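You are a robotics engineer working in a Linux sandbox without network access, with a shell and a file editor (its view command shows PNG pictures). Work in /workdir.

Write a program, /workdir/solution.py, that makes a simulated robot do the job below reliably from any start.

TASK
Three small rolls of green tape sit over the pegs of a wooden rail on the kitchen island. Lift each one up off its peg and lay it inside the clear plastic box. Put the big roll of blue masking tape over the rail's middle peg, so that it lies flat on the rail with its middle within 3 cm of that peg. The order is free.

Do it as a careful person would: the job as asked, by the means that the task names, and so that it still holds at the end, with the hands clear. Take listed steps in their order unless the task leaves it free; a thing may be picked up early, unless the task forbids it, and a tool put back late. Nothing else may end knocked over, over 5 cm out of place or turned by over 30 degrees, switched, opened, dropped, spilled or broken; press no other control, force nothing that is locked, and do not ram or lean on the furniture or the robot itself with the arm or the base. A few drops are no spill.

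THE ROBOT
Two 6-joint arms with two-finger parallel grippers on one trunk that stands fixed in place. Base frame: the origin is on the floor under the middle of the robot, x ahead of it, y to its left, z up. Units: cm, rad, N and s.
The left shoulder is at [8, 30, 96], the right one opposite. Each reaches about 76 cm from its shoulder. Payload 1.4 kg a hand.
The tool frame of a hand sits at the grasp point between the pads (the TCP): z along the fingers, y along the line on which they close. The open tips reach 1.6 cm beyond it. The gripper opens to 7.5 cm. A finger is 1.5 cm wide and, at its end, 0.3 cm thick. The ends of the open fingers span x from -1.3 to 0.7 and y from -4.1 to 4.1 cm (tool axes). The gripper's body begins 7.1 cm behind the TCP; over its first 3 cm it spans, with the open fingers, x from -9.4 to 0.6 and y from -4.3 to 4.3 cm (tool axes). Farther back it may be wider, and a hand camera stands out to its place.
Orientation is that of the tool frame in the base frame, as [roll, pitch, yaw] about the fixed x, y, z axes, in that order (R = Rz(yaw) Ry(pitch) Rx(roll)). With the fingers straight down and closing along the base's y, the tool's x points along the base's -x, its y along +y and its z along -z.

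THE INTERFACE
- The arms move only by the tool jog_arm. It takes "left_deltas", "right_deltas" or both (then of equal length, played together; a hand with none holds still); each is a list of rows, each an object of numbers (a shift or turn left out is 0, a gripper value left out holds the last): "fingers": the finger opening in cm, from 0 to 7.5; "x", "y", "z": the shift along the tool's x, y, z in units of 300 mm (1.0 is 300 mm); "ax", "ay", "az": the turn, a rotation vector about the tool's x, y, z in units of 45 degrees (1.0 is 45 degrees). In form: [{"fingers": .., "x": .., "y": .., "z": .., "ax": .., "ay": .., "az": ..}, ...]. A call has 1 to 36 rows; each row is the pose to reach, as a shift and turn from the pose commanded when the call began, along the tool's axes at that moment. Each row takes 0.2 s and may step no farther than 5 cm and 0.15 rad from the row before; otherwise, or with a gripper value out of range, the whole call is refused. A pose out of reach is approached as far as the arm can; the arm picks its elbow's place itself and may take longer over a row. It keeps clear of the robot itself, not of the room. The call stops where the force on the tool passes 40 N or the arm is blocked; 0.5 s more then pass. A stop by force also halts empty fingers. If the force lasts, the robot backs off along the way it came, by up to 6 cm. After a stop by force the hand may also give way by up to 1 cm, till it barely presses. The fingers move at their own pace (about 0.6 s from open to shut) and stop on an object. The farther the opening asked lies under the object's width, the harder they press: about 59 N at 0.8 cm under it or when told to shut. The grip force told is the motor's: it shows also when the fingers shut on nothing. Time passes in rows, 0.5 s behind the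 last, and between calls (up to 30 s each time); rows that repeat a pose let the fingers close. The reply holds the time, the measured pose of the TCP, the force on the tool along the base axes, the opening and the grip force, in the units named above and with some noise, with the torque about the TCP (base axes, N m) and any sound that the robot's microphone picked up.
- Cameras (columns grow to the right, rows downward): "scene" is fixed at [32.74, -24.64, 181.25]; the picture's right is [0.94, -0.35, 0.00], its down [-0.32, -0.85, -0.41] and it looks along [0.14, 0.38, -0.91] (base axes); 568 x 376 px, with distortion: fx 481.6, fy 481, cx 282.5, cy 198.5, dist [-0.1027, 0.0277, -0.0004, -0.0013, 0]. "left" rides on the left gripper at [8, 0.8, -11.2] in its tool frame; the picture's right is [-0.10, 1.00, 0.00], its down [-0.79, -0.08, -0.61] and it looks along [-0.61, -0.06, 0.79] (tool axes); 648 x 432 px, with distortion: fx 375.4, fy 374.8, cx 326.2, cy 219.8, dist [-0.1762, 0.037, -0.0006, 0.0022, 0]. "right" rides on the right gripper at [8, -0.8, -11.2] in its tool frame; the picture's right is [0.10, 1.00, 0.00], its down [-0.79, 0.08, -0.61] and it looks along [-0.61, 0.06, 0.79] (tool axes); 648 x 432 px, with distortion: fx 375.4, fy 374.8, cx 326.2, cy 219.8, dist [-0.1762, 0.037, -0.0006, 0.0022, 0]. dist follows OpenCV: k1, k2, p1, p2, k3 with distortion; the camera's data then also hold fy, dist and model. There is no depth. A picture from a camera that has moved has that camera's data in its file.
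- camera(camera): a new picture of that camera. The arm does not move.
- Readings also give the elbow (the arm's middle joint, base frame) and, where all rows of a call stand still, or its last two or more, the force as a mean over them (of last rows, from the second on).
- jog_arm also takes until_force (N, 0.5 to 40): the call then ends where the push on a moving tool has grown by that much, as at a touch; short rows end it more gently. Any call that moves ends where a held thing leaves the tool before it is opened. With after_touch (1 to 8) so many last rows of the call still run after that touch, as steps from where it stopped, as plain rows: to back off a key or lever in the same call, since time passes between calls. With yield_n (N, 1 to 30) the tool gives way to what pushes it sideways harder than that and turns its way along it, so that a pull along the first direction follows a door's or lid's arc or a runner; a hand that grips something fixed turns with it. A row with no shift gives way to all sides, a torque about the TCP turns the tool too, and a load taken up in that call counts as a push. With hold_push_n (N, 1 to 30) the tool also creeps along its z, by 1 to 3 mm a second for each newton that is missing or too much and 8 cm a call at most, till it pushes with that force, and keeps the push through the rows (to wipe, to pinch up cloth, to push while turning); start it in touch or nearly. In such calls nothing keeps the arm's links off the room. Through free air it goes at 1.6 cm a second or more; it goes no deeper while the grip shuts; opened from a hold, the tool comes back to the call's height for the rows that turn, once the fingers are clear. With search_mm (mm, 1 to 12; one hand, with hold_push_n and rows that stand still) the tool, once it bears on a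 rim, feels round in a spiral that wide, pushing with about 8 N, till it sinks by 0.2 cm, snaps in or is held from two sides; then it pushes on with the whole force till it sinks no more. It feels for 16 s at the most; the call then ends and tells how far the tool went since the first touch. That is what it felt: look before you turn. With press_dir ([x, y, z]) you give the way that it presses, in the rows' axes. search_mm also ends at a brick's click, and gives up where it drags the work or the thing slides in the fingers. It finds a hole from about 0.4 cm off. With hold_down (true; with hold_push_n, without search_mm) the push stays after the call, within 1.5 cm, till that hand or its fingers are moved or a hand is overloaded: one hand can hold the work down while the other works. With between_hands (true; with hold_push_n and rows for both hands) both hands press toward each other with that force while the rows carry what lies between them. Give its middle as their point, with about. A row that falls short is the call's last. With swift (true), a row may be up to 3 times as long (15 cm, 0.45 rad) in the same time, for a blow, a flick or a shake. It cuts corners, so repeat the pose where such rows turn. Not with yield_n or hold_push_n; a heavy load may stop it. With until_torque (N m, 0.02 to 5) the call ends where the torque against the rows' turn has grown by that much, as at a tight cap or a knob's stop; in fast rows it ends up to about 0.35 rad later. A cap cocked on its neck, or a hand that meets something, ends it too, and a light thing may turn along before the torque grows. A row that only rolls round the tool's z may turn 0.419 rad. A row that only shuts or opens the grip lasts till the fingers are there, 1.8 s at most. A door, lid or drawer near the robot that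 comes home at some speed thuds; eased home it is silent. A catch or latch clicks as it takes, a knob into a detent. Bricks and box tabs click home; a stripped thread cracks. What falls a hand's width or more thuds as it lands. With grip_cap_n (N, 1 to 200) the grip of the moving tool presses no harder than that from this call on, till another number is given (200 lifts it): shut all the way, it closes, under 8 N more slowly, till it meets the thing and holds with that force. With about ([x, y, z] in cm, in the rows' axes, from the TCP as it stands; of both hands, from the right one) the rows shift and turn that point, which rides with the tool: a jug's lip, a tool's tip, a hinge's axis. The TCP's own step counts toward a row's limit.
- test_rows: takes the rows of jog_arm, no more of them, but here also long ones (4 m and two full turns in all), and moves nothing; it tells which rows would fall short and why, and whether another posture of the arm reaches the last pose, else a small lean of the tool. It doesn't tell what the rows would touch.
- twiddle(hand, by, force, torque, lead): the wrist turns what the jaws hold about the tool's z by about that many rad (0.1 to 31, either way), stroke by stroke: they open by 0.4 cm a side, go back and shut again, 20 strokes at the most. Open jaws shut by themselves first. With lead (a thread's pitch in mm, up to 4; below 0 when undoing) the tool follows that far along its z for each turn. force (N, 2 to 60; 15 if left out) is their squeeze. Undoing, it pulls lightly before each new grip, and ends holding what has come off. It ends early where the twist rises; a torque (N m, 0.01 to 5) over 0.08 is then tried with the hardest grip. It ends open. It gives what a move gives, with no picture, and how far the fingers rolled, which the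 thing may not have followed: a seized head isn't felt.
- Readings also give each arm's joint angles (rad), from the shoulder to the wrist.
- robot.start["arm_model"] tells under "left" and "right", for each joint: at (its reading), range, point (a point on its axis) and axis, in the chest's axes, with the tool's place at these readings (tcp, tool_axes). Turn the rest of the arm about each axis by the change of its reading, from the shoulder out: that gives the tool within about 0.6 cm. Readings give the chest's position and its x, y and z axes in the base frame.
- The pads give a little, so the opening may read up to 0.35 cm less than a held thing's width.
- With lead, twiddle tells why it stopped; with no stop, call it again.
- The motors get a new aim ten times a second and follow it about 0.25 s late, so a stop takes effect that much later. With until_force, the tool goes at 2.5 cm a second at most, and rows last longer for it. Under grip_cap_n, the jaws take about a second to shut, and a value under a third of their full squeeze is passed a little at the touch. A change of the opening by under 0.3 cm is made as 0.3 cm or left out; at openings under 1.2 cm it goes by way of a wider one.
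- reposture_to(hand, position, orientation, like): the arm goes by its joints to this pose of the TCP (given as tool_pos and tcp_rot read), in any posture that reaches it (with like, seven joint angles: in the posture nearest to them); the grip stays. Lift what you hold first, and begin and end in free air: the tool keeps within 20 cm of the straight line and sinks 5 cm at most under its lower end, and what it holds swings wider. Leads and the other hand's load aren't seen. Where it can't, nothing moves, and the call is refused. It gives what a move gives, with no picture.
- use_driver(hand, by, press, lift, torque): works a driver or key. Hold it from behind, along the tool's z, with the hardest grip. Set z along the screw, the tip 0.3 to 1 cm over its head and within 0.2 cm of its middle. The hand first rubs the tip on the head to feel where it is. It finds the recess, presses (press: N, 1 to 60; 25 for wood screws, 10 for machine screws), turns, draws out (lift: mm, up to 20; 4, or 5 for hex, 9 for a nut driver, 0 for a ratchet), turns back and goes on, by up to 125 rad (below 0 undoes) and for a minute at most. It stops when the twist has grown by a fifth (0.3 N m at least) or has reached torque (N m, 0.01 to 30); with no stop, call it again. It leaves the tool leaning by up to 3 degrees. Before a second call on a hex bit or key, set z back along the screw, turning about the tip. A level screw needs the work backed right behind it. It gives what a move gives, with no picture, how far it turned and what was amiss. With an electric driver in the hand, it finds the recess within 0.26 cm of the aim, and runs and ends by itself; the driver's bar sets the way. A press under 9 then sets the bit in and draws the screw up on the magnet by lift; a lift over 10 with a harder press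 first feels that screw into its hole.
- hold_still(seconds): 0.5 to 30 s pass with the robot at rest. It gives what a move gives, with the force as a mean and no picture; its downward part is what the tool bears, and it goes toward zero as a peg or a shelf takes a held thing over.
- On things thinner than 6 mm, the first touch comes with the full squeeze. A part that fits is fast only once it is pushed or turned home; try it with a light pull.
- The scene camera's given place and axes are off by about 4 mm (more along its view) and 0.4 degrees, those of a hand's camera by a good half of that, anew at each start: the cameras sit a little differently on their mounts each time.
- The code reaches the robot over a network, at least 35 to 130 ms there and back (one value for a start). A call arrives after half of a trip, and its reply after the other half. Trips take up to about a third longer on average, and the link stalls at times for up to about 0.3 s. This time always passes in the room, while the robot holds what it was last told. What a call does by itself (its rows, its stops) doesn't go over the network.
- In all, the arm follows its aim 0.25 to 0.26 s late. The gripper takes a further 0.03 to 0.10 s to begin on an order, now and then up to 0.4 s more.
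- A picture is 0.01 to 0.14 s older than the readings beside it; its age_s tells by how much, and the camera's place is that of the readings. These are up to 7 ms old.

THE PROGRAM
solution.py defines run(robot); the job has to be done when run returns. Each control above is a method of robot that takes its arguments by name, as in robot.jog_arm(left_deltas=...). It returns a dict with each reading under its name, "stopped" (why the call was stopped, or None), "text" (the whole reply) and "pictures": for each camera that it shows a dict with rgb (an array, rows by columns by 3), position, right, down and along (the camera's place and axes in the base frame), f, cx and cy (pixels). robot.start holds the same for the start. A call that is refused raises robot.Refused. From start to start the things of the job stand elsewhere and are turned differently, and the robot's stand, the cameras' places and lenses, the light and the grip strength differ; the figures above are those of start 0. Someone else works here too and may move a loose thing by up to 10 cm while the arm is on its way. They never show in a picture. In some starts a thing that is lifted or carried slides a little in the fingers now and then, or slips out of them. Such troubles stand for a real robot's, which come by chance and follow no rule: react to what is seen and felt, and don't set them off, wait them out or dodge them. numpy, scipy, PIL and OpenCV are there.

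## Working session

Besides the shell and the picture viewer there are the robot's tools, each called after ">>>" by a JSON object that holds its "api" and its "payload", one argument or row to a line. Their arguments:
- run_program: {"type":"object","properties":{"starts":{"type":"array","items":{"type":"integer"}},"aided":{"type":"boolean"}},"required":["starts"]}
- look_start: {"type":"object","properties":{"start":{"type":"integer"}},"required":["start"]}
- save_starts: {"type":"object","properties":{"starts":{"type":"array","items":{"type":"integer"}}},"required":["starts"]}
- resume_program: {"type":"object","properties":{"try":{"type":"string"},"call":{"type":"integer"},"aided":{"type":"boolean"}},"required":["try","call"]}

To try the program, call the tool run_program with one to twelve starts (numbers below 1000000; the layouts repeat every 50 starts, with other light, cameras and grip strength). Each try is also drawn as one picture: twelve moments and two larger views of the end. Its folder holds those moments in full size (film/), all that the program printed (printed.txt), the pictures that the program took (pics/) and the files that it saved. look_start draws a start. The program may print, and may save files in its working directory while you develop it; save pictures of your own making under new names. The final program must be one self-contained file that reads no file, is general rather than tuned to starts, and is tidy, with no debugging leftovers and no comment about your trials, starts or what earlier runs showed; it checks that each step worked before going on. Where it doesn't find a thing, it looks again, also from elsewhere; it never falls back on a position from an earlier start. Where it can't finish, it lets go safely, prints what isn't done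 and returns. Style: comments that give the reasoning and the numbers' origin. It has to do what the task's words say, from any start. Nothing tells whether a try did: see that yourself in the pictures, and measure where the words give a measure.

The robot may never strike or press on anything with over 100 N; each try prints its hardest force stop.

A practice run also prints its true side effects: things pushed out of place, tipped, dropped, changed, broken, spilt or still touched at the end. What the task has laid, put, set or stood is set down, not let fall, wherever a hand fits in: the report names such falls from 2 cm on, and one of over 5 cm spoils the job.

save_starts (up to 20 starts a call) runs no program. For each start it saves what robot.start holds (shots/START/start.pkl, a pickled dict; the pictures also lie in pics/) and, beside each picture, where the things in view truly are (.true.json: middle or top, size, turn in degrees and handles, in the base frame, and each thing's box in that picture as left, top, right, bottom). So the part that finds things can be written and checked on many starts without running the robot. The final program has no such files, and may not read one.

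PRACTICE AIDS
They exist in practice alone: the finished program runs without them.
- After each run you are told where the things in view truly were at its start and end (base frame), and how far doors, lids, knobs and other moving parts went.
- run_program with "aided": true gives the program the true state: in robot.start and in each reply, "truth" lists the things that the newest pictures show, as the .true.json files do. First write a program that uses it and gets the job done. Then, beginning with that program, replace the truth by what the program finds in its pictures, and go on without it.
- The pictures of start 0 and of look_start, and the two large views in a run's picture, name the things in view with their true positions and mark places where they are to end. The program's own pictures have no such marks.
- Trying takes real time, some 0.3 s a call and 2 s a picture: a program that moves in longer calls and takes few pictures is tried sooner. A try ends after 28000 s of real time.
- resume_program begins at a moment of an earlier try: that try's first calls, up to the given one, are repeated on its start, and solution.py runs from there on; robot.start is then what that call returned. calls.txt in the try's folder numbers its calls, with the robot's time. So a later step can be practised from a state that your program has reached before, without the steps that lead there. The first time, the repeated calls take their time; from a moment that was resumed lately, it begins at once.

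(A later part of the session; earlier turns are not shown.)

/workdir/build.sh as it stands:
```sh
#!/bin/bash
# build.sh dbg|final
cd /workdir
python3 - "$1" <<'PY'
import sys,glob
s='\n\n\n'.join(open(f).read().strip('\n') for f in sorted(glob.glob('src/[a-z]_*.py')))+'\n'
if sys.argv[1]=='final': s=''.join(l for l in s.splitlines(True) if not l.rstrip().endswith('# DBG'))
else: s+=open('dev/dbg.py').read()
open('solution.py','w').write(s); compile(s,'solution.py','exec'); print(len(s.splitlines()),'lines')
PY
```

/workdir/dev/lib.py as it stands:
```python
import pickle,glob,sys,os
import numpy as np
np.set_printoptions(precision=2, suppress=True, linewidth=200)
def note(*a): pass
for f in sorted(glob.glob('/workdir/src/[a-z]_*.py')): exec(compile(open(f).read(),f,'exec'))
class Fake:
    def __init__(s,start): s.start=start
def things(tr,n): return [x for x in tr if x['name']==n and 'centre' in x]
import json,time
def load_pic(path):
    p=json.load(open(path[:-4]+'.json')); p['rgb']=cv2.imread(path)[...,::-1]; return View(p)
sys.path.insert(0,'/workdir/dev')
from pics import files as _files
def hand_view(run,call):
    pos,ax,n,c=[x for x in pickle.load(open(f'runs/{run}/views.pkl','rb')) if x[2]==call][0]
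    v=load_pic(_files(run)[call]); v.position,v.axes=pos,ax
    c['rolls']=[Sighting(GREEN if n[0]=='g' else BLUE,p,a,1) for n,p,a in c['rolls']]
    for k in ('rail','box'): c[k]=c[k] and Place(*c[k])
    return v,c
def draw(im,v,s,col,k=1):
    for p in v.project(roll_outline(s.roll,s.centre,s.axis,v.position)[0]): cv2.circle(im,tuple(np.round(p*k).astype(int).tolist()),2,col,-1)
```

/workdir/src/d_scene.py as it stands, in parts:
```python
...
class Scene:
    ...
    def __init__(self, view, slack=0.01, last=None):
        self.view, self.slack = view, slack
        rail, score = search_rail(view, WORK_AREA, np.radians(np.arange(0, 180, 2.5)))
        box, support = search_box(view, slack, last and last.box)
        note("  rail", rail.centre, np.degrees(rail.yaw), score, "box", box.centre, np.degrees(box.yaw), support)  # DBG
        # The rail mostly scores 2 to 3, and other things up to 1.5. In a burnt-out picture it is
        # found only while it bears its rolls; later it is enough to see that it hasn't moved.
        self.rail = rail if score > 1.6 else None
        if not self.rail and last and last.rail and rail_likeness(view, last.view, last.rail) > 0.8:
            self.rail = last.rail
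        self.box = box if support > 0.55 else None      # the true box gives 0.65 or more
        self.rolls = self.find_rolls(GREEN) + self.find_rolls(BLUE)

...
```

```bash
cd /workdir; cat src/e_plan.py
```

```text
# ---------------------------------------------------------------- planning

# A way to take a roll. The tool's point pad is put out from the roll's axis along the closing
# line and up from its middle. The fingers come down at opening, shut to about width and let go
# at release. The hand would like to lean by pitch.
Grip = namedtuple("Grip", "pad out up opening width release pitch")
ACROSS = Grip(np.array([0.0, 0.0, 0.9]), 0.0, 0.4, 7.5, 6.05, 7.5, 0.5)
# A finger is a wedge that points straight down when the hand leans by 0.33 rad. It goes 1.35 cm
# into a green roll, starting in the middle of the hole, and 2.3 cm into the blue one.
GREEN_WALL = Grip(np.array([-0.4, 0.0, 0.55]), 2.3, GREEN.half, 4.2, 1.55, 2.6, 0.33)
BLUE_WALL = Grip(np.array([-0.65, 0.0, -0.4]), 4.15, BLUE.half, 3.8, 1.1, 2.8, 0.33)

PITCHES = np.radians(np.arange(5, 66, 5))           # of the hand against the roll's axis
SWINGS = np.radians(np.arange(-100, 101, 10))       # about that axis, from the shoulder's bearing
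LEANS = np.radians([-20, -10, 0, 10, 20])           # of hand and roll together, away from the shoulder

# A hold: the tool's place and axes in the roll's frame (origin in its middle, z along its axis).
Hold = namedtuple("Hold", "tcp axes")
Load = namedtuple("Load", "arm roll grip hold")
Goal = namedtuple("Goal", "point cost")             # point: under the middle of the roll
# frame: the axes of the roll's frame where it is taken or laid.
Plan = namedtuple("Plan", "cost arm hold frame goal")


def carry_height(roll):
    """Height of a carried roll's middle: 2 cm clear of the pegs, the highest things about."""
    return PEG_TOP + 2.0 + roll.half


def finger_points(gap):
    """Points on the edges of both fingers, in tool axes."""
    z = np.arange(1.6, -7.2, -0.5)
    back = np.interp(-z, [-1.6, 0, 3, 7.1], [-0.7, -1.7, -4.2, -9.4])
    thickness = np.interp(-z, [-1.6, 0, 3, 6], [0.3, 0.45, 1.2, 2.2])
    return np.vstack([np.column_stack([x, side * (gap / 2 + out), z])
                      for x in (0.65 + 0 * z, (back + 0.65) / 2, back)
                      for side in (1, -1) for out in (0 * z, thickness)])


# Balls (x, y, z, radius) round the camera, its mount and the front of the gripper's body.
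BULK = np.array([[8.0, y, -11.2, 1.8] for y in (-0.8, 0.8)] + [[4.5, 0.0, -12.5, 2.0]]
                + [[x, y, -8.1, 1.0] for x in (-8.4, -4.0, 0.4) for y in (-4, -2, 0, 2, 4)])


def rate(arm, scene, roll, centre, tcps, axes, gap):
    """Cost of tool poses that take or leave a roll at centre; inf where they won't do."""
    shape = tcps.shape[:-1]
    tcps, axes = tcps.reshape(-1, 3), axes.reshape(-1, 3, 3)
    cost = np.zeros(len(tcps))
    # The hand must reach the pose and rise from it without turning. A nearly straight elbow
    # follows small corrections badly.
    for lift in (carry_height(roll) - centre[2], 0.0):
        fit = np.isfinite(cost)
        elbow = arm.solve_all(tcps[fit] + lift * UP, axes[fit])[:, 2] + arm.error[2]
        cost[fit] += np.where(np.isnan(elbow), np.inf, np.maximum(1.0 - elbow, 0) ** 2)
    fit = np.isfinite(cost)
    if fit.any():
        rooms = hand_room(scene, roll, centre, tcps[fit], axes[fit], gap)
        cost[fit] += np.where(rooms.min(0) > 0.2, (np.maximum(1.5 - rooms, 0) ** 2).sum(0), np.inf)
    return cost.reshape(shape)


def hand_room(scene, roll, centre, tcps, axes, gap):
    """For each obstacle and each pose, the least distance between the hand and that obstacle."""
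    fingers, bulk = (tcps[:, None] + points @ axes.swapaxes(1, 2) for points in (finger_points(gap), BULK[:, :3]))
    rooms = [(bulk[..., 2] - BULK[:, 3] - TABLE).min(1)]
    boxed = scene.in_box(centre)
    for block in scene.blocks():
        room = (block.distance(bulk) - BULK[:, 3]).min(1)
        # The fingers needn't keep off the roll itself, its peg or whatever it lies on.
        in_the_way = block.top > centre[2] - roll.half + 0.5 and apart(block.place.centre, centre) > 1.8
        if boxed and block.place is scene.box:
            # The light box and the rolls in it give way, so the fingers may come closer to them.
            room = np.minimum(room, scene.room_in_box(fingers).min(1) + 0.5)
        elif in_the_way and block.distance(centre) < 12:
            room = np.minimum(room, block.distance(fingers).min(1) + (1.0 if boxed else 0.0))
        rooms.append(room)
    if not boxed and scene.on_map(scene.to_things, centre[None], 0.0)[0] > roll.radius:
        # On a bare spot, mind the things that aren't of the job too; the mallet is 4 cm high.
        beside = scene.on_map(scene.to_things, bulk, 20.0)
        rooms.append((np.maximum(beside, bulk[..., 2] - TABLE - 4) - BULK[:, 3]).min(1))
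    return np.array(rooms)


def holds_of(grip, side):
    """The holds of a grip, one for each pitch; side tells which wall lies between the fingers."""
    axes = hand_axes(0.0, PITCHES)
    return Hold(np.array([0.0, side * grip.out, grip.up]) - axes @ grip.pad, axes)


def rate_frames(arm, scene, roll, centres, frames, holds, gap):
    """Best cost of each hold over frames (by lean and swing), and the frames that give it."""
    tcps = centres[:, None, None] + holds.tcp @ frames.swapaxes(-1, -2)
    cost = rate(arm, scene, roll, centres[len(centres) // 2], tcps, frames[:, :, None] @ holds.axes, gap)
    # A roll that is let go with its edge down still drops by the rest of the way.
    drop = centres[:, 2] - centres[:, 2].min()
    cost = (cost + 0.2 * SWINGS[:, None] ** 2 + 1.2 * drop[:, None, None] ** 2).reshape(-1, len(holds.tcp))
    return cost.min(0), frames.reshape(-1, 3, 3)[cost.argmin(0)]


def rate_taking(arm, scene, seen, holds, gap):
    frames = tipping(seen.axis) @ turn(np.outer(arm.bearing(seen.centre) + SWINGS, UP))
    return rate_frames(arm, scene, seen.roll, seen.centre[None], frames[None], holds, gap)


def rate_laying(arm, scene, roll, goal, holds, gap):
    bearing = arm.bearing(goal.point)
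    leans = turn(np.outer(LEANS, heading(bearing - np.pi / 2)))
    frames = leans[:, None] @ turn(np.outer(bearing + SWINGS, UP))
    centres = goal.point + np.outer(half_height(roll, leans[:, :, 2]), UP)
    cost, frames = rate_frames(arm, scene, roll, centres, frames, holds, gap)
    return cost + goal.cost, frames


def reaches(arm, roll, points, pitch):
    """Whether an arm can hold a roll at carrying height over each point, pointing straight out."""
    tcps = points * [1, 1, 0] + (carry_height(roll) + roll.half) * UP
    return ~np.isnan(arm.solve_all(tcps, hand_axes(arm.bearing(points), pitch))[:, 0])


def cheapest(arm, roll, goals):
    """The goals worth rating for an arm; it reaches farthest with the hand well forward."""
    points = np.array([goal.point for goal in goals]).reshape(-1, 3)
    near = reaches(arm, roll, points, np.radians(70)) | reaches(arm, roll, points, np.radians(30))
    return sorted((goal for goal, fit in zip(goals, near) if fit), key=lambda goal: goal.cost)[:40]


def plan_taking(arms, scene, seen, grip, goals):
    """The cheapest way to take a roll such that it can be laid at one of the goals, or None."""
    best = Plan(np.inf, None, None, None, None)
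    for arm, side in product(arms, (1, -1) if grip.out else (1,)):
        holds = holds_of(grip, side)
        taking, frames = rate_taking(arm, scene, seen, holds, grip.opening)
        taking += (PITCHES - grip.pitch) ** 2
        for goal in cheapest(arm, seen.roll, goals):
            worth = np.flatnonzero(taking + goal.cost < best.cost)
            if not len(worth):
                break
            some = Hold(holds.tcp[worth], holds.axes[worth])
            total = taking[worth] + rate_laying(arm, scene, seen.roll, goal, some, grip.release)[0]
            if total.min() < best.cost:
                i = worth[total.argmin()]
                best = Plan(total.min(), arm, Hold(holds.tcp[i], holds.axes[i]), frames[i], goal)
    return best if best.arm else None


def hardship(arms, scene, seen, grip):
    """How hard a roll is to take at all."""
    return min(rate_taking(arm, scene, seen, holds_of(grip, 1), grip.opening)[0].min() for arm in arms)


def plan_laying(arm, scene, roll, hold, gap, goals):
    """The cheapest way to lay a roll that is in the hand at one of the goals, or None."""
    best = Plan(np.inf, None, None, None, None)
    for goal in cheapest(arm, roll, goals):
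        if goal.cost < best.cost:
            cost, frames = rate_laying(arm, scene, roll, goal, Hold(hold.tcp[None], hold.axes[None]), gap)
            if cost[0] < best.cost:
                best = Plan(cost[0], arm, hold, frames[0], goal)
    return best if best.arm else None


def box_goals(scene):
    """Two rolls fit side by side on the box's floor; the third goes on top of them."""
    inside = [seen.centre for seen in scene.rolls_of(GREEN, boxed=True)]
    ends = [at_height(scene.box.centre, BOX_FLOOR) + way * 3.5 * heading(scene.box.yaw) for way in (1, -1)]
    free = [end for end in ends if all(apart(end, centre) > 2 * GREEN.radius - 0.4 for centre in inside)]
    stacks = [at_height(centre, centre[2] + GREEN.half) for centre in inside]
    if len(inside) > 1:
        stacks = [at_height(np.mean(inside, 0), max(stack[2] for stack in stacks))]
    places = [(end, 0.0) for end in free] + [(stack, 4.0 if free else 0.0) for stack in stacks]
    # Where the hand can't get all the way down, the roll is let go a little higher.
    return [Goal(point + drop * UP, cost + 2 * drop ** 2) for point, cost in places for drop in (0, 1, 2, 3)]


def island_goals(scene, roll, near):
    """Free spots to set a roll down; the more room and the nearer to a point, the cheaper."""
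    spots = scene.grid[::4, ::4].reshape(-1, 3)
    room = np.min([block.distance(spots + UP) for block in scene.blocks()]
                  + [scene.on_map(scene.to_things, spots, 0.0)], 0) - roll.radius
    edge = scene.on_map(scene.to_edge, spots, 0.0) - roll.radius
    # A roll that slips out of the fingers can land several cm away, so the edge is shunned.
    cost = 0.2 * np.maximum(3.5 - room, 0) ** 2 + 0.05 * np.maximum(9 - edge, 0) ** 2
    cost += 0.02 * np.linalg.norm(spots - near, axis=1)
    return [Goal(spot, total) for spot, total, fit in zip(spots, cost, (room > 1.5) & (edge > 1.5)) if fit]


def staging_goals(arms, scene, seen, grip, goals):
    """Free spots for a roll, each with the cost of bringing it on, by a grip, to the goals."""
    stages = island_goals(scene, seen.roll, seen.centre)
    spots = np.array([stage.point for stage in stages]).reshape(-1, 3)
    onward = np.full(len(stages), np.inf)
    for arm in arms:
        laying = np.min([np.full(len(PITCHES), np.inf)]
                        + [rate_laying(arm, scene, seen.roll, goal, holds_of(grip, side), grip.release)[0]
                           for goal in cheapest(arm, seen.roll, goals)[:6] for side in (1, -1)], 0)
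        # 1.5 cm farther out, so that a roll which lands a little off is still within reach.
        farther = spots + 1.5 * heading(arm.bearing(spots))
        for pitch, cost in zip(PITCHES, laying + (PITCHES - grip.pitch) ** 2):
            if np.isfinite(cost):
                onward = np.where(reaches(arm, seen.roll, farther, pitch), np.minimum(onward, cost), onward)
    return [Goal(stage.point, stage.cost + cost) for stage, cost in zip(stages, onward) if np.isfinite(cost)]
```

```bash
cd /workdir; cat src/f_task.py; cat dev/dbg.py dev/nt.sh
```

```text
# ---------------------------------------------------------------- the job

class Job:
    """Looks at the scene, moves one roll, and looks again, till nothing is left to do."""

    HOVER = 3.5         # over a grasp, the fingertips are then 1 cm or more above the roll
    SQUEEZE = 40        # N; firm for rolls of a few grams, and it leaves them round
    EASY = 3.5          # a dearer plan brings the hand within millimetres of something
    CLEAR = 99.5        # with the tool this high, the fingertips pass over all that is here

    def __init__(self, robot):
        self.robot = robot
        self.arms = [Arm(robot, side) for side in ("left", "right")]
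        self.scene = None
        self.load = None                    # a Load while a roll is in a hand
        self.laid = 0                       # green rolls that were let go inside the box
        self.staged = 0                     # moves in a row that ended on the island
        self.setbacks = 0                   # failures since the last move that worked

    # ---- looking

    @staticmethod
    def park(arm):
        """Up and out to the side, where the arm hides nothing from the scene camera."""
        arm.rise_to(Job.CLEAR)
        out = np.sign(arm.pivots[0, 1])
        rest = np.array([24.0, 46.0 * out, 104.0])
        if norm(arm.tcp - rest) > 5:
            arm.swing_to(rest, hand_axes(0.8 * out, 0.45), fingers=Arm.OPEN)
        # Folded up, the arm is within 4 mm of its command, so more than that was lost in a stop.
        if norm(arm.lag()) > 0.7:
            arm.command = arm.reading

    def overview(self):
        return View(self.robot.camera(camera="scene")["pictures"]["scene"])

    def watch(self, arm, point, azimuth, height=102.0, steepest=20):
        """Look at a point from well above everything, with the hand as steep as it can be."""
        pitches = np.radians(np.arange(steepest, 61, 5))
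        for way in (azimuth, arm.bearing(point)):
            # The camera sees best what lies a little ahead of the fingers.
            ahead = (0.5 + pitches) * (height - 94.0)
            tcps, axes = at_height(point, height) - np.outer(ahead, heading(way)), hand_axes(way, pitches)
            fit = np.flatnonzero(~np.isnan(arm.solve_all(tcps, axes)[:, 0]))
            if len(fit):
                arm.swing_to(tcps[fit[0]], axes[fit[0]], fingers=Arm.OPEN)
                # Without the rail, the rolls' heights are guesses and would mislead the arm.
                return arm.sight(self.scene.rolls if self.scene.rail else [])
        raise Trouble("no place to look from is within reach")

    def missing(self):
        """Names of the things of the job that aren't accounted for."""
        scene = self.scene
        # The top roll in the box can hide one under it, so those laid there count as well.
        greens = len(scene.rolls_of(GREEN, False)) + max(len(scene.rolls_of(GREEN, True)), self.laid)
        seen = {"the rail": scene.rail, "the box": scene.box, "a green roll": greens >= 3,
                "the blue roll": any(seen.roll is BLUE for seen in scene.rolls)}
        return [name for name, found in seen.items() if not found]

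    def survey(self):
        """Find the things with the scene camera; seek what it misses with the hands' cameras.

        When the job is stuck the hands look round as well, which also tells them their errors.
        """
        for arm in self.arms:
            self.park(arm)
        self.scene = Scene(self.overview(), last=self.scene)
        tell(self.robot)  # DBG
        for arm in self.arms:
            for y in (40.0, 20.0, 0.0):
                if self.missing() or self.setbacks == 4:
                    note("MISSING", self.missing())  # DBG
                    point = np.array([56.0, y * np.sign(arm.pivots[0, 1]), TABLE])
                    self.scene.complete(Scene(self.watch(arm, point, arm.bearing(point), 114.0, 5), 1.0))
            self.park(arm)
        if self.scene.rail is None:
            raise Trouble("the rail isn't seen")
        self.scene.map_island()

    @staticmethod
    def confirm(view, guess, reach):
        """A roll as a hand's view shows it near a guess; one that is nearly flat is flat."""
        seen = find_roll(view, guess, reach)
        if seen.support < 0.7:
            seen = best_supported([seen, find_tilted_roll(view, guess, reach)])
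        note("   confirm", seen.centre, seen.centre - guess.centre, seen.axis[:2], seen.support)  # DBG
        if seen.support < 0.55:
            raise Trouble(f"the {guess.roll.name} isn't where it was expected")
        return seen._replace(axis=UP) if tilt_of(seen.axis) < 0.09 else seen

    def follow_box(self, view, reach):
        """Put the box, and what is in it, where a hand's view shows it."""
        old = self.scene.box
        box, support = find_box(view, old, reach)
        note("   box seen", box.centre - old.centre, np.degrees(box.yaw - old.yaw), support)  # DBG
        # A fit of one side gives about 0.5; that can confirm a place, but not correct it.
        if support > 0.7:
            self.scene.move_box(box)
        elif support < 0.4 or apart(box.centre, old.centre) > 1.6:
            raise Trouble("the box isn't where it was expected")

    def check_rail(self, view):
        """Check that the rail is still there. So low a view places it to about 2 cm only."""
        old = self.scene.rail
        rail, _ = search_rail(view, (old.centre, (10.0, 10.0)), old.yaw + np.linspace(-0.3, 0.3, 13))
        note("   rail seen", rail.centre - old.centre, np.degrees(rail.yaw - old.yaw), _)  # DBG
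        if apart(rail.centre, old.centre) > 3:
            self.scene.rail = rail
            raise Trouble("the rail isn't where it was expected")

    # ---- taking

    def take(self, target, grip, goals, plan):
        """Take a roll, by the plan's arm, and lift it."""
        arm = plan.arm
        # After a setback the roll is looked at from another side.
        azimuth = np.arctan2(*plan.frame[1::-1, 0]) + (0.0, 0.35, -0.35)[self.setbacks % 3]
        seen = self.confirm(self.watch(arm, target.centre, azimuth), target, 2.4)
        # What the arm can reach is only known now that its error is.
        plan = plan_taking([arm], self.scene, target._replace(axis=seen.axis), grip, goals)
        if plan is None:
            raise Trouble(f"the {target.roll.name} is out of this hand's reach")
        note("TAKE", arm.side, target.roll.name, target.centre, "cost", plan.cost, "hold", plan.hold.tcp, "pitch", np.degrees(np.arccos(-plan.hold.axes[2, 2])), "az", np.degrees(np.arctan2(*plan.frame[1::-1, 0])), "goal", plan.goal.point)  # DBG
        axes, offset = plan.frame @ plan.hold.axes, plan.frame @ plan.hold.tcp
        lift = (carry_height(seen.roll) - seen.centre[2]) * UP
        arm.swing_to(seen.centre + offset + lift, axes, fingers=grip.opening, grip_cap_n=self.SQUEEZE)
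        for _ in range(3):
            arm.settle(seen.centre + offset + self.HOVER * UP, axes, within=0.25, tries=2)
            seen = self.confirm(arm.sight(self.scene.rolls), seen, 1.5)
            if apart(seen.centre + offset, arm.tcp) < 0.35:
                break
        arm.lower_to(seen.centre + offset, axes)
        arm.settle(seen.centre + offset, axes, within=0.3, tries=3)
        miss = arm.tcp - seen.centre - offset
        note("   grasp miss", miss @ plan.frame)  # DBG
        if miss[2] > 0.6 or norm(miss) > 1.0:
            raise Trouble("the fingers don't get down round the roll")
        arm.set_fingers(0.0, rows=7)
        if abs(arm.gap - grip.width) > 0.6:
            arm.set_fingers(grip.opening)
            raise Trouble("the fingers didn't close on the roll as they should")
        self.scene.rolls = [other for other in self.scene.rolls if other is not target]
        self.load = Load(arm, seen.roll, grip, plan.hold)
        top = arm.tcp + lift
        arm.rise_to(top[2])
        self.check_hold(arm.look())
        if arm.tcp[2] < top[2] - 2.0:
            arm.lower_to(top - lift, axes)
            self.let_go()
            raise Trouble(f"the {seen.roll.name} doesn't come up")

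    def check_grip(self):
        """Fingers that have closed well past the roll's width are empty."""
        if self.load.arm.gap < 0.7 * self.load.grip.width:
            self.load = None
            raise Trouble("the roll has slipped out of the fingers")

    def check_hold(self, view):
        """See how the roll sits in the fingers now; it may have slid since it was last seen."""
        self.check_grip()
        arm, roll, _, hold = self.load
        frame = arm.axes @ hold.axes.T
        guess = Sighting(roll, arm.tcp - frame @ hold.tcp, frame[:, 2], 0.0)
        seen = find_roll(view, guess, 1.8)
        if seen.support < 0.75:
            seen = best_supported([seen, find_tilted_roll(view, guess, 1.8)])
        note("   hold", (seen.centre - guess.centre) @ frame, (seen.axis @ frame)[:2], seen.support, "gap", arm.gap)  # DBG
        if seen.support > 0.75:
            forward = np.cross(arm.axes[:, 1], seen.axis)
            forward /= norm(forward)
            frame = np.column_stack([forward, np.cross(seen.axis, forward), seen.axis])
            self.load = self.load._replace(hold=Hold((arm.tcp - seen.centre) @ frame, frame.T @ arm.axes))

    # ---- laying

    def choose(self, goals):
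        arm, roll, grip, hold = self.load
        plan = plan_laying(arm, self.scene, roll, hold, grip.release, goals)
        if plan is None:
            raise Trouble(f"the {roll.name} can't be laid from this hold")
        note("LAY", plan.goal.point, "cost", plan.cost, "tilt", np.degrees(tilt_of(plan.frame[:, 2])), "az", np.degrees(np.arctan2(*plan.frame[1::-1, 0])))  # DBG
        return plan

    def aim(self, plan):
        """The tool's place and axes that lay the load by a plan, and its place when over that."""
        _, roll, _, hold = self.load
        tcp = plan.goal.point + half_height(roll, plan.frame[:, 2]) * UP + plan.frame @ hold.tcp
        return tcp, plan.frame @ hold.axes, tcp + (carry_height(roll) - roll.half - plan.goal.point[2]) * UP

    def carry(self, plan, back=0.0):
        """Bring the load over its goal, or to a place farther back, and look from there."""
        arm = self.load.arm
        _, axes, over = self.aim(plan)
        arm.swing_to(over + back * (UP / 4 - at_height(plan.frame[:, 0], 0)), axes)
        self.check_grip()
        view = arm.sight(self.scene.rolls)
        self.check_hold(view)
        return view

    def set_down(self, plan, leeway):
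        """Lower the load onto its goal and let go, unless it stops over leeway (cm) too high."""
        arm = self.load.arm
        tcp, axes, over = self.aim(plan)
        arm.settle(over, axes, within=0.3, tries=2)
        # Aiming a little too low makes sure of the touch; the soft joints press with 1 or 2 N.
        arm.lower_to(tcp - 0.3 * UP, axes)
        self.check_grip()
        note("   lay miss", (arm.tcp - tcp) @ plan.frame, "lag", arm.lag())  # DBG
        if arm.tcp[2] - tcp[2] > leeway:
            arm.relax()
            arm.rise_to(over[2])
            raise Trouble("something is in the way under the roll")
        self.let_go()

    def let_go(self):
        """Open the fingers no farther than needed, and draw them straight up."""
        arm, _, grip, _ = self.load
        arm.relax()
        arm.look()  # DBG
        arm.set_fingers(max(grip.release, min(arm.gap + 1.0, Arm.OPEN)))
        self.load = None
        arm.rise_to(self.CLEAR)

    def lay_on_island(self, goals):
        plan = self.choose(goals)
        self.carry(plan)
        self.set_down(plan, 1.2)

    def lay_in_box(self, goals):
        # From right above, the box's near side is out of the picture.
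        self.follow_box(self.carry(self.choose(goals), back=4.0), 2.5)
        plan, old = self.choose(box_goals(self.scene)), self.scene.box
        self.follow_box(self.carry(plan), 0.8)
        # A roll that comes down on another one is still well under the rim.
        self.set_down(plan._replace(goal=Goal(self.scene.box.carry(plan.goal.point, old), 0.0)), 2.2)
        self.laid += 1

    def lay_on_rail(self, goals):
        plan = self.choose(goals)
        self.check_rail(self.carry(plan))
        self.set_down(plan, 1.2)

    def unload(self):
        """Set a roll that is still in a hand down on a spot that is seen to be free now."""
        self.check_grip()
        arm, roll, _, _ = self.load
        view = self.overview()
        fresh = Scene(view, last=self.scene)
        fresh.complete(self.scene)          # the arm hides some things
        # The roll in the hand doesn't count.
        fresh.rolls = [seen for seen in fresh.rolls
                       if apart(view.behind(seen.centre, arm.tcp[2]), arm.tcp) > 7
                       or any(same(seen, known) for known in self.scene.rolls)]
        fresh.map_island()
        self.scene = fresh
        self.lay_on_island(island_goals(fresh, roll, arm.tcp))

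    # ---- the steps

    def loose_rings(self):
        """The blue roll, unless it is seen flat on the rail and near the middle peg.

        Within 2 cm, which leaves 1 cm for the camera's error, it can't be resting on a peg.
        """
        return [seen for seen in self.scene.rolls if seen.roll is BLUE
                and (apart(seen.centre, self.scene.rail.centre) > 2 or tilt_of(seen.axis) > 0.09)]

    def moves(self):
        """The moves that would bring the job on, the best first: roll, grip, goals, way to lay."""
        scene, arms = self.scene, self.arms
        greens = scene.rolls_of(GREEN, boxed=False) if scene.box else []
        pegged = [seen for seen in greens if scene.over_rail(seen.centre)]
        lying = [seen for seen in greens if not scene.over_rail(seen.centre)]
        for seen in lying:
            yield seen, GREEN_WALL, box_goals(scene), self.lay_in_box
        # The easiest first: each roll that is gone makes room for the fingers at the next.
        for seen in sorted(pegged, key=lambda seen: hardship(arms, scene, seen, ACROSS)) + lying:
            goals = staging_goals(arms, scene, seen, GREEN_WALL, box_goals(scene))
            yield seen, ACROSS, goals, self.lay_on_island
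            if not scene.over_rail(seen.centre):
                yield seen, GREEN_WALL, goals, self.lay_on_island
        goals = [Goal(scene.rail.centre, 0.0)]
        if not any(scene.over_rail(seen.centre) for seen in scene.rolls_of(GREEN, boxed=False)):
            for seen in self.loose_rings():
                yield seen, BLUE_WALL, goals, self.lay_on_rail
                yield seen, BLUE_WALL, staging_goals(arms, scene, seen, BLUE_WALL, goals), self.lay_on_island

    def step(self):
        """Make the first move that has an easy plan, or else the first that has any.

        After every second setback the next one gets its turn.
        """
        easy, hard, skip = [], [], self.setbacks // 2
        for target, grip, goals, lay in self.moves():
            plan = plan_taking(self.arms, self.scene, target, grip, goals)
            if plan:
                # Two rolls set down in a row show that nothing easier is to be had.
                fair = plan.cost < self.EASY or self.staged > 1
                (easy if fair else hard).append((target, grip, goals, plan, lay))
            if len(easy) > skip:
                break
        options = easy + hard
        if not options:
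            raise Trouble("no move can be made")
        target, grip, goals, plan, lay = options[skip % len(options)]
        self.take(target, grip, goals, plan)
        lay(goals)
        self.setbacks, self.staged = 0, self.staged + 1 if lay == self.lay_on_island else 0

    def undone(self):
        """What the last survey shows to be left of the job."""
        if self.scene is None or self.scene.rail is None:
            return ["the rail isn't found"]
        left = [f"{name} isn't found" for name in self.missing()]
        left += ["a green roll isn't in the box"] * len(self.scene.rolls_of(GREEN, boxed=False))
        return left + ["the blue roll isn't on the middle peg"] * len(self.loose_rings())

    def give_up(self):
        """Lower what is still held till it rests, let go, and take both hands clear."""
        if self.load:
            arm = self.load.arm
            arm.lower_to(at_height(arm.tcp, TABLE + 1), arm.axes)
            self.let_go()
        self.survey()


def run(robot):
    job = Job(robot)
    # The job takes seven moves; the other rounds are for slips and for things that were moved.
    for _ in range(30):
        try:
            if job.load:
                job.unload()
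            job.survey()
            if not job.undone():
                print("Done.")
                return
            job.step()
        except (Trouble, robot.Refused) as trouble:
            note("TROUBLE", trouble)  # DBG
            print(f"Looking again: {trouble}.")
            job.setbacks += 1
            if job.setbacks > 8:
                break
            for arm in job.arms:
                arm.doubt_again()
    try:
        job.give_up()
    except (Trouble, robot.Refused) as trouble:
        print(f"Stopping: {trouble}.")
    undone = job.undone()
    print("Not done: " + "; ".join(undone) + "." if undone else "Done.")
import pickle as _pk
np.set_printoptions(precision=2, suppress=True, linewidth=200)
_LOG=[]; _F=open('notes.txt','w')
def note(*a):
    print(*[('%.2f'%x if isinstance(x,(float,np.floating)) else x) for x in a],file=_F,flush=True)
class _Spy:
    def __init__(s,r): s.r=r; s.start=r.start; s.Refused=r.Refused; s.n=0; s.truth=r.start.get('truth')
    def __getattr__(s,n):
        f=getattr(s.r,n)
        def g(**k):
            o=f(**k); s.n+=1
            if n=='camera':
                note('    pic',k['camera'],'call',s.n)
                if 'truth' in o: s.truth=o['truth']
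            else:
                for l in o['text'].split('\n'):
                    if not (l.startswith(('left_','right_','chest','t:')) or 'joints allow' in l): note('    !!',l)
            return o
        return g
def tell(robot,names=('insulating tape','food box','masking tape roll','dowelled rail')):
    if robot.truth: note('  TRUTH',*[f"{x['name'][:4]} {x['centre']} y{x['yaw']:.0f} t{x['tilt']} |" for x in robot.truth if x['name'] in names and 'centre' in x])
_run=run
def run(robot):
    try: _run(_Spy(robot))
    finally: _pk.dump([(v.position,v.axes,n,c) for v,n,c in _VIEWS],open('views.pkl','wb'))
_VIEWS=[]; _look=Arm.look; _JOB=[]; _init=Job.__init__
def _i(self,r): _init(self,r); _JOB.append(self)
Job.__init__=_i
def _l(self):
    v=_look(self); s=_JOB[-1].scene
    _VIEWS.append((v,self.robot.n,dict(side=self.side,tcp=self.tcp,axes=self.axes,rail=s.rail and tuple(s.rail),box=s.box and tuple(s.box),rolls=[(x.roll.name,x.centre,x.axis) for x in s.rolls])))
    if len(_VIEWS)>1: o=_VIEWS[-2][0]; o.rgb=o.tint=o.purity=o.blueness=o.dark=None
    return v
Arm.look=_l
#!/bin/bash
# nt.sh RUN [pattern]  compact notes; lines carry the call number of the last picture
awk '/^    pic/{c=$4;next} /^    mark|^  roll |^  rail \[/{next} {if ($0 ~ /^    [lr] /) print; else print "#" c, $0}' /workdir/runs/$1/notes.txt | sed -E 's/ +/ /g; s/ F \[[^]]*\]//; s/\[ /[/g; s/ \]/]/g' | grep -E "${2:-.}"
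```

```bash
cd /workdir; sed -i 's/rail_likeness(view, last.view, last.rail) > 0.8/rail_likeness(view, last.view, last.rail) > 0.7/' src/d_scene.py; ./build.sh dbg; cat dev/t_scene.py; export OMP_NUM_THREADS=1; (timeout 500 python3 dev/t_scene.py 0 > out/s0.txt 2>&1 &  timeout 500 python3 dev/t_scene.py 1 > out/s1.txt 2>&1; wait); tail -n 20 out/s0.txt out/s1.txt
```

```text
1664 lines
exec(open('/workdir/dev/lib.py').read())
L=[]
def note(*a): L.append(a)
for i in range(int(sys.argv[1]),60,2):
    L.clear(); t0=time.time()
    st=pickle.load(open(f'shots/{i}/start.pkl','rb')); v=View(st['pictures']['scene']); sc=Scene(v)
    tr=json.load(open(glob.glob(f'shots/{i}/pics/*scene.true.json')[0]))['things']
    for n,pl in (('dowelled rail',sc.rail),('food box',sc.box)):
        if pl and apart(pl.centre,np.array(things(tr,n)[0]['centre']))>1.7: print(i,'WRONG',n,pl)
    if not(len(sc.rolls)==4 and sc.box and sc.rail and all(tilt_of(s.axis)==0 for s in sc.rolls)) or min(s.support for s in sc.rolls)<.7:
        print(i,'%.1fs'%(time.time()-t0),bool(sc.box),bool(sc.rail),len(sc.rolls),*['%s %s t%d %.2f;'%(l[1][0],l[2].round(),np.degrees(tilt_of(l[3])),l[4]) for l in L[1:] if l[4]>.4 and not (l[4]>.7 and tilt_of(l[3])==0)],'n',len(L)-1)
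==> out/s0.txt <==

==> out/s1.txt <==
```

>>> {"api": "run_program", "payload": {
  "starts": [19,39,7,14,15,16,17,22],
  "aided": true
}}

```text
start 19: the program ran to its end; ended at 363 s after 219 calls; force stops 0; side effects: none; picture: runs/017_start19/film.png
truly, at the start (base frame, cm): insulating tape middle [67.0, 34.9, 93.5], turned -90.0 degrees; food box top [49.7, 11.4, 89.2], turned 108.0 degrees; insulating tape middle [67.0, 18.9, 93.5], turned -90.0 degrees; insulating tape middle [67.0, 26.9, 93.5], turned -90.0 degrees; masking tape roll middle [56.1, 38.0, 90.6], turned 97.0 degrees; dowelled rail middle [67.0, 26.9, 90.7], turned -90.0 degrees; food box middle [49.7, 11.4, 91.8], turned 108.0 degrees; soft-face mallet middle [55.5, -9.6, 90.6], turned 0.0 degrees
truly, at the end (base frame, cm): insulating tape middle [51.2, 8.0, 90.1], turned -90.0 degrees; food box top [49.8, 11.4, 89.2], turned 108.0 degrees; insulating tape middle [50.1, 11.3, 92.0], turned -101.0 degrees; insulating tape middle [48.9, 14.8, 90.1], turned -24.0 degrees; masking tape roll middle [67.6, 27.7, 94.4], turned 99.0 degrees; dowelled rail middle [67.0, 26.9, 90.7], turned -90.0 degrees
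truly, parts that move: near island cabinet top drawer slides from 0 (shut) to 460 (open) mm: 0 at the start, 0 to 0 on the way, 0 at the end; dowel 1 slides from -1 (shut) to 15 (open) mm: 0 at the start, 0 to 0 on the way, 0 at the end; dowel 2 slides from -1 (shut) to 15 (open) mm: 0 at the start, 0 to 0 on the way, 0 at the end; dowel 3 slides from -1 (shut) to 15 (open) mm: 0 at the start, 0 to 0 on the way, 0 at the end
Done.

start 39: the program ran to its end; ended at 520 s after 304 calls; force stops 0; side effects: none; picture: runs/017_start39/film.png
truly, at the start (base frame, cm): insulating tape middle [62.0, 9.9, 93.5], turned -90.0 degrees; food box top [47.7, -18.0, 89.2], turned 145.0 degrees; insulating tape middle [62.0, -6.1, 93.5], turned -90.0 degrees; insulating tape middle [62.0, 1.9, 93.5], turned -90.0 degrees; masking tape roll middle [45.8, 1.5, 90.6], turned -137.0 degrees; dowelled rail middle [62.0, 1.9, 90.7], turned -90.0 degrees; food box middle [47.7, -18.0, 91.8], turned 145.0 degrees; soft-face mallet middle [50.5, -34.6, 90.6], turned 0.0 degrees; dowel 3 middle [62.0, -6.1, 93.8], slid to 0.0 (shut -0.1, open 1.5); dowel 1 middle [62.0, 9.9, 93.8], slid to 0.0 (shut -0.1, open 1.5); dowel 2 middle [62.0, 1.9, 93.8], slid to 0.0 (shut -0.1, open 1.5)
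truly, at the end (base frame, cm): insulating tape middle [51.3, -19.7, 90.1], turned -80.0 degrees; food box top [48.0, -17.8, 89.2], turned 146.0 degrees; insulating tape middle [45.1, -15.7, 90.1], turned -43.0 degrees; insulating tape middle [48.6, -17.6, 92.0], turned -79.0 degrees; masking tape roll middle [62.1, 1.9, 94.4], turned -143.0 degrees; dowelled rail middle [62.0, 1.9, 90.7], turned -90.0 degrees; food box middle [48.0, -17.8, 91.8], turned 146.0 degrees; soft-face mallet middle [50.5, -34.6, 90.6], turned 1.0 degrees
truly, parts that move: dowel 3 slides from -1 (shut) to 15 (open) mm: 0 at the start, 0 to 0 on the way, 0 at the end; dowel 1 slides from -1 (shut) to 15 (open) mm: 0 at the start, 0 to 0 on the way, 0 at the end; dowel 2 slides from -1 (shut) to 15 (open) mm: 0 at the start, 0 to 0 on the way, 0 at the end
Looking again: a pose is out of reach.
Looking again: the box isn't where it was expected.
Done.

start 7: the program ran to its end; ended at 355 s after 215 calls; force stops 0; side effects: none; picture: runs/017_start7/film.png
truly, at the start (base frame, cm): insulating tape middle [57.0, 2.1, 93.5], turned -90.0 degrees; food box top [41.1, -26.5, 89.2], turned -22.0 degrees; insulating tape middle [57.0, -13.9, 93.5], turned -90.0 degrees; insulating tape middle [57.0, -5.9, 93.5], turned -90.0 degrees; masking tape roll middle [42.6, 8.5, 90.6], turned 65.0 degrees; dowelled rail middle [57.0, -5.9, 90.7], turned -90.0 degrees; food box middle [41.1, -26.5, 91.8], turned -22.0 degrees; soft-face mallet middle [45.5, -42.4, 90.6], turned 0.0 degrees; dowel 1 middle [57.0, 2.1, 93.8], slid to 0.0 (shut -0.1, open 1.5)
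truly, at the end (base frame, cm): insulating tape middle [37.4, -24.9, 90.1], turned -53.0 degrees; food box top [41.0, -26.4, 89.2], turned -22.0 degrees; insulating tape middle [44.0, -27.6, 90.1], turned -70.0 degrees; insulating tape middle [41.1, -26.0, 92.0], turned -71.0 degrees; masking tape roll middle [57.1, -5.7, 94.4], turned 54.0 degrees; dowelled rail middle [57.0, -5.9, 90.7], turned -90.0 degrees; food box middle [41.0, -26.4, 91.8], turned -22.0 degrees; soft-face mallet middle [45.5, -42.4, 90.6], turned 0.0 degrees
truly, parts that move: dowel 1 slides from -1 (shut) to 15 (open) mm: 0 at the start, 0 to 0 on the way, 0 at the end; dowel 2 slides from -1 (shut) to 15 (open) mm: 0 at the start, 0 to 0 on the way, 0 at the end; dowel 3 slides from -1 (shut) to 15 (open) mm: 0 at the start, 0 to 0 on the way, 0 at the end
Done.

start 14: the program ran to its end; ended at 364 s after 223 calls; force stops 0; side effects: none; picture: runs/017_start14/film.png
truly, at the start (base frame, cm): insulating tape middle [57.0, 5.3, 93.5], turned -90.0 degrees; food box top [40.5, -22.3, 89.2], turned -145.0 degrees; insulating tape middle [57.0, -10.7, 93.5], turned -90.0 degrees; insulating tape middle [57.0, -2.7, 93.5], turned -90.0 degrees; masking tape roll middle [44.0, -1.4, 90.6], turned 73.0 degrees; dowelled rail middle [57.0, -2.7, 90.7], turned -90.0 degrees; food box middle [40.5, -22.3, 91.8], turned -145.0 degrees; soft-face mallet middle [45.5, -39.2, 90.6], turned 0.0 degrees; dowel 1 middle [57.0, 5.3, 93.8], slid to 0.0 (shut -0.1, open 1.5); dowel 2 middle [57.0, -2.7, 93.8], slid to 0.0 (shut -0.1, open 1.5)
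truly, at the end (base frame, cm): insulating tape middle [43.9, -20.5, 90.1], turned -138.0 degrees; food box top [40.6, -22.4, 89.2], turned -147.0 degrees; insulating tape middle [41.3, -22.4, 92.0], turned -125.0 degrees; insulating tape middle [37.6, -24.5, 90.1], turned 158.0 degrees; masking tape roll middle [56.5, -2.3, 94.4], turned 75.0 degrees; dowelled rail middle [57.0, -2.7, 90.7], turned -90.0 degrees; food box middle [40.6, -22.4, 91.8], turned -147.0 degrees; soft-face mallet middle [45.5, -39.2, 90.6], turned 0.0 degrees
truly, parts that move: dowel 1 slides from -1 (shut) to 15 (open) mm: 0 at the start, 0 to 0 on the way, 0 at the end; dowel 2 slides from -1 (shut) to 15 (open) mm: 0 at the start, 0 to 0 on the way, 0 at the end; dowel 3 slides from -1 (shut) to 15 (open) mm: 0 at the start, 0 to 0 on the way, 0 at the end
Done.

start 15: the program ran to its end; ended at 393 s after 232 calls; force stops 0; side effects: none; picture: runs/017_start15/film.png
truly, at the start (base frame, cm): insulating tape middle [62.0, 28.6, 93.5], turned -90.0 degrees; food box top [43.6, 7.7, 89.2], turned -69.0 degrees; insulating tape middle [62.0, 12.6, 93.5], turned -90.0 degrees; insulating tape middle [62.0, 20.6, 93.5], turned -90.0 degrees; masking tape roll middle [50.3, 28.0, 90.6], turned -179.0 degrees; dowelled rail middle [62.0, 20.6, 90.7], turned -90.0 degrees; food box middle [43.6, 7.7, 91.8], turned -69.0 degrees; soft-face mallet middle [50.5, -15.9, 90.6], turned 0.0 degrees
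truly, at the end (base frame, cm): insulating tape middle [45.1, 4.6, 90.1], turned -94.0 degrees; food box top [43.7, 7.7, 89.2], turned -69.0 degrees; insulating tape middle [44.0, 8.0, 92.0], turned -49.0 degrees; insulating tape middle [42.4, 11.3, 90.1], turned -78.0 degrees; masking tape roll middle [62.7, 20.7, 94.4], turned 150.0 degrees; dowelled rail middle [62.0, 20.6, 90.7], turned -90.0 degrees; dowel 1 middle [62.0, 28.6, 93.8], slid to 0.0 (shut -0.1, open 1.5); food box middle [43.7, 7.7, 91.8], turned -69.0 degrees
truly, parts that move: dowel 1 slides from -1 (shut) to 15 (open) mm: 0 at the start, 0 to 0 on the way, 0 at the end; dowel 2 slides from -1 (shut) to 15 (open) mm: 0 at the start, 0 to 0 on the way, 0 at the end; dowel 3 slides from -1 (shut) to 15 (open) mm: 0 at the start, 0 to 0 on the way, 0 at the end; near island cabinet top drawer slides from 0 (shut) to 460 (open) mm: 0 at the start, 0 to 0 on the way, 0 at the end
Looking again: the blue roll isn't where it was expected.
Done.

start 16: the program ran to its end; ended at 376 s after 226 calls; force stops 0; side effects: none; picture: runs/017_start16/film.png
truly, at the start (base frame, cm): insulating tape middle [57.0, 23.0, 93.5], turned -90.0 degrees; food box top [44.3, -3.9, 89.2], turned -84.0 degrees; insulating tape middle [57.0, 7.0, 93.5], turned -90.0 degrees; insulating tape middle [57.0, 15.0, 93.5], turned -90.0 degrees; masking tape roll middle [36.9, 29.0, 90.6], turned 80.0 degrees; dowelled rail middle [57.0, 15.0, 90.7], turned -90.0 degrees; dowel 1 middle [57.0, 23.0, 93.8], slid to 0.0 (shut -0.1, open 1.5); dowel 2 middle [57.0, 15.0, 93.8], slid to 0.0 (shut -0.1, open 1.5); dowel 3 middle [57.0, 7.0, 93.8], slid to 0.0 (shut -0.1, open 1.5); food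 box middle [44.3, -3.9, 91.8], turned -84.0 degrees; soft-face mallet middle [45.5, -21.5, 90.6], turned 0.0 degrees
truly, at the end (base frame, cm): insulating tape middle [45.6, -7.1, 90.1], turned -72.0 degrees; food box top [45.1, -3.8, 89.2], turned -84.0 degrees; insulating tape middle [45.5, -3.5, 92.0], turned -96.0 degrees; insulating tape middle [44.7, 0.0, 90.1], turned -62.0 degrees; masking tape roll middle [57.5, 14.9, 94.4], turned 61.0 degrees; dowelled rail middle [57.0, 15.0, 90.7], turned -90.0 degrees; soft-face mallet middle [45.5, -21.5, 90.6], turned 0.0 degrees; dowel 1 middle [57.0, 23.0, 93.8], slid to 0.0 (shut -0.1, open 1.5)
truly, parts that move: dowel 1 slides from -1 (shut) to 15 (open) mm: 0 at the start, 0 to 0 on the way, 0 at the end; dowel 2 slides from -1 (shut) to 15 (open) mm: 0 at the start, 0 to 0 on the way, 0 at the end; dowel 3 slides from -1 (shut) to 15 (open) mm: 0 at the start, 0 to 0 on the way, 0 at the end; near island cabinet top drawer slides from 0 (shut) to 460 (open) mm: 0 at the start, 0 to 0 on the way, 0 at the end
Looking again: the roll has slipped out of the fingers.
Done.

start 17: the program ran to its end; ended at 404 s after 226 calls; force stops 0; side effects: none; picture: runs/017_start17/film.png
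truly, at the start (base frame, cm): insulating tape middle [67.0, 24.5, 93.5], turned -90.0 degrees; food box top [50.8, 3.9, 89.2], turned -157.0 degrees; insulating tape middle [67.0, 8.5, 93.5], turned -90.0 degrees; insulating tape middle [67.0, 16.5, 93.5], turned -90.0 degrees; masking tape roll middle [56.4, 24.8, 90.6], turned -178.0 degrees; dowelled rail middle [67.0, 16.5, 90.7], turned -90.0 degrees; food box middle [50.8, 3.9, 91.8], turned -157.0 degrees; soft-face mallet middle [55.5, -20.0, 90.6], turned 0.0 degrees; dowel 1 middle [67.0, 24.5, 93.8], slid to 0.0 (shut -0.1, open 1.5); dowel 2 middle [67.0, 16.5, 93.8], slid to 0.0 (shut -0.1, open 1.5); dowel 3 middle [67.0, 8.5, 93.8], slid to 0.0 (shut -0.1, open 1.5)
truly, at the end (base frame, cm): insulating tape middle [47.9, 2.2, 90.1], turned -142.0 degrees; food box top [51.0, 3.7, 89.2], turned -158.0 degrees; insulating tape middle [51.4, 3.4, 92.0], turned -71.0 degrees; insulating tape middle [54.4, 4.8, 90.1], turned -101.0 degrees; masking tape roll middle [67.5, 16.0, 94.4], turned 169.0 degrees; dowelled rail middle [67.0, 16.5, 90.7], turned -90.0 degrees
truly, parts that move: dowel 1 slides from -1 (shut) to 15 (open) mm: 0 at the start, 0 to 0 on the way, 0 at the end; dowel 2 slides from -1 (shut) to 15 (open) mm: 0 at the start, 0 to 0 on the way, 0 at the end; dowel 3 slides from -1 (shut) to 15 (open) mm: 0 at the start, 0 to 0 on the way, 0 at the end
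Looking again: the green roll isn't where it was expected.
Done.

start 22: the program ran to its end; ended at 376 s after 227 calls; force stops 0; side effects: none; picture: runs/017_start22/film.png
truly, at the start (base frame, cm): insulating tape middle [62.0, -5.6, 93.5], turned -90.0 degrees; food box top [50.8, -31.4, 89.2], turned 99.0 degrees; insulating tape middle [62.0, -21.6, 93.5], turned -90.0 degrees; insulating tape middle [62.0, -13.6, 93.5], turned -90.0 degrees; masking tape roll middle [44.8, -10.6, 90.6], turned 6.0 degrees; dowelled rail middle [62.0, -13.6, 90.7], turned -90.0 degrees; food box middle [50.8, -31.4, 91.8], turned 99.0 degrees; dowel 3 middle [62.0, -21.6, 93.8], slid to 0.0 (shut -0.1, open 1.5); soft-face mallet middle [50.5, -50.1, 90.6], turned 0.0 degrees; dowel 2 middle [62.0, -13.6, 93.8], slid to 0.0 (shut -0.1, open 1.5); dowel 1 middle [62.0, -5.6, 93.8], slid to 0.0 (shut -0.1, open 1.5)
truly, at the end (base frame, cm): insulating tape middle [51.9, -35.0, 90.1], turned -135.0 degrees; food box top [51.1, -31.3, 89.2], turned 98.0 degrees; insulating tape middle [50.8, -27.7, 90.1], turned -113.0 degrees; insulating tape middle [51.2, -31.5, 92.0], turned -132.0 degrees; masking tape roll middle [62.1, -13.2, 94.4], turned 8.0 degrees; dowelled rail middle [62.0, -13.6, 90.7], turned -90.0 degrees; food box middle [51.1, -31.3, 91.8], turned 98.0 degrees; soft-face mallet middle [50.5, -50.1, 90.6], turned 0.0 degrees
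truly, parts that move: dowel 3 slides from -1 (shut) to 15 (open) mm: 0 at the start, 0 to 0 on the way, 0 at the end; dowel 2 slides from -1 (shut) to 15 (open) mm: 0 at the start, 0 to 0 on the way, 0 at the end; dowel 1 slides from -1 (shut) to 15 (open) mm: 0 at the start, 0 to 0 on the way, 0 at the end
Done.
```

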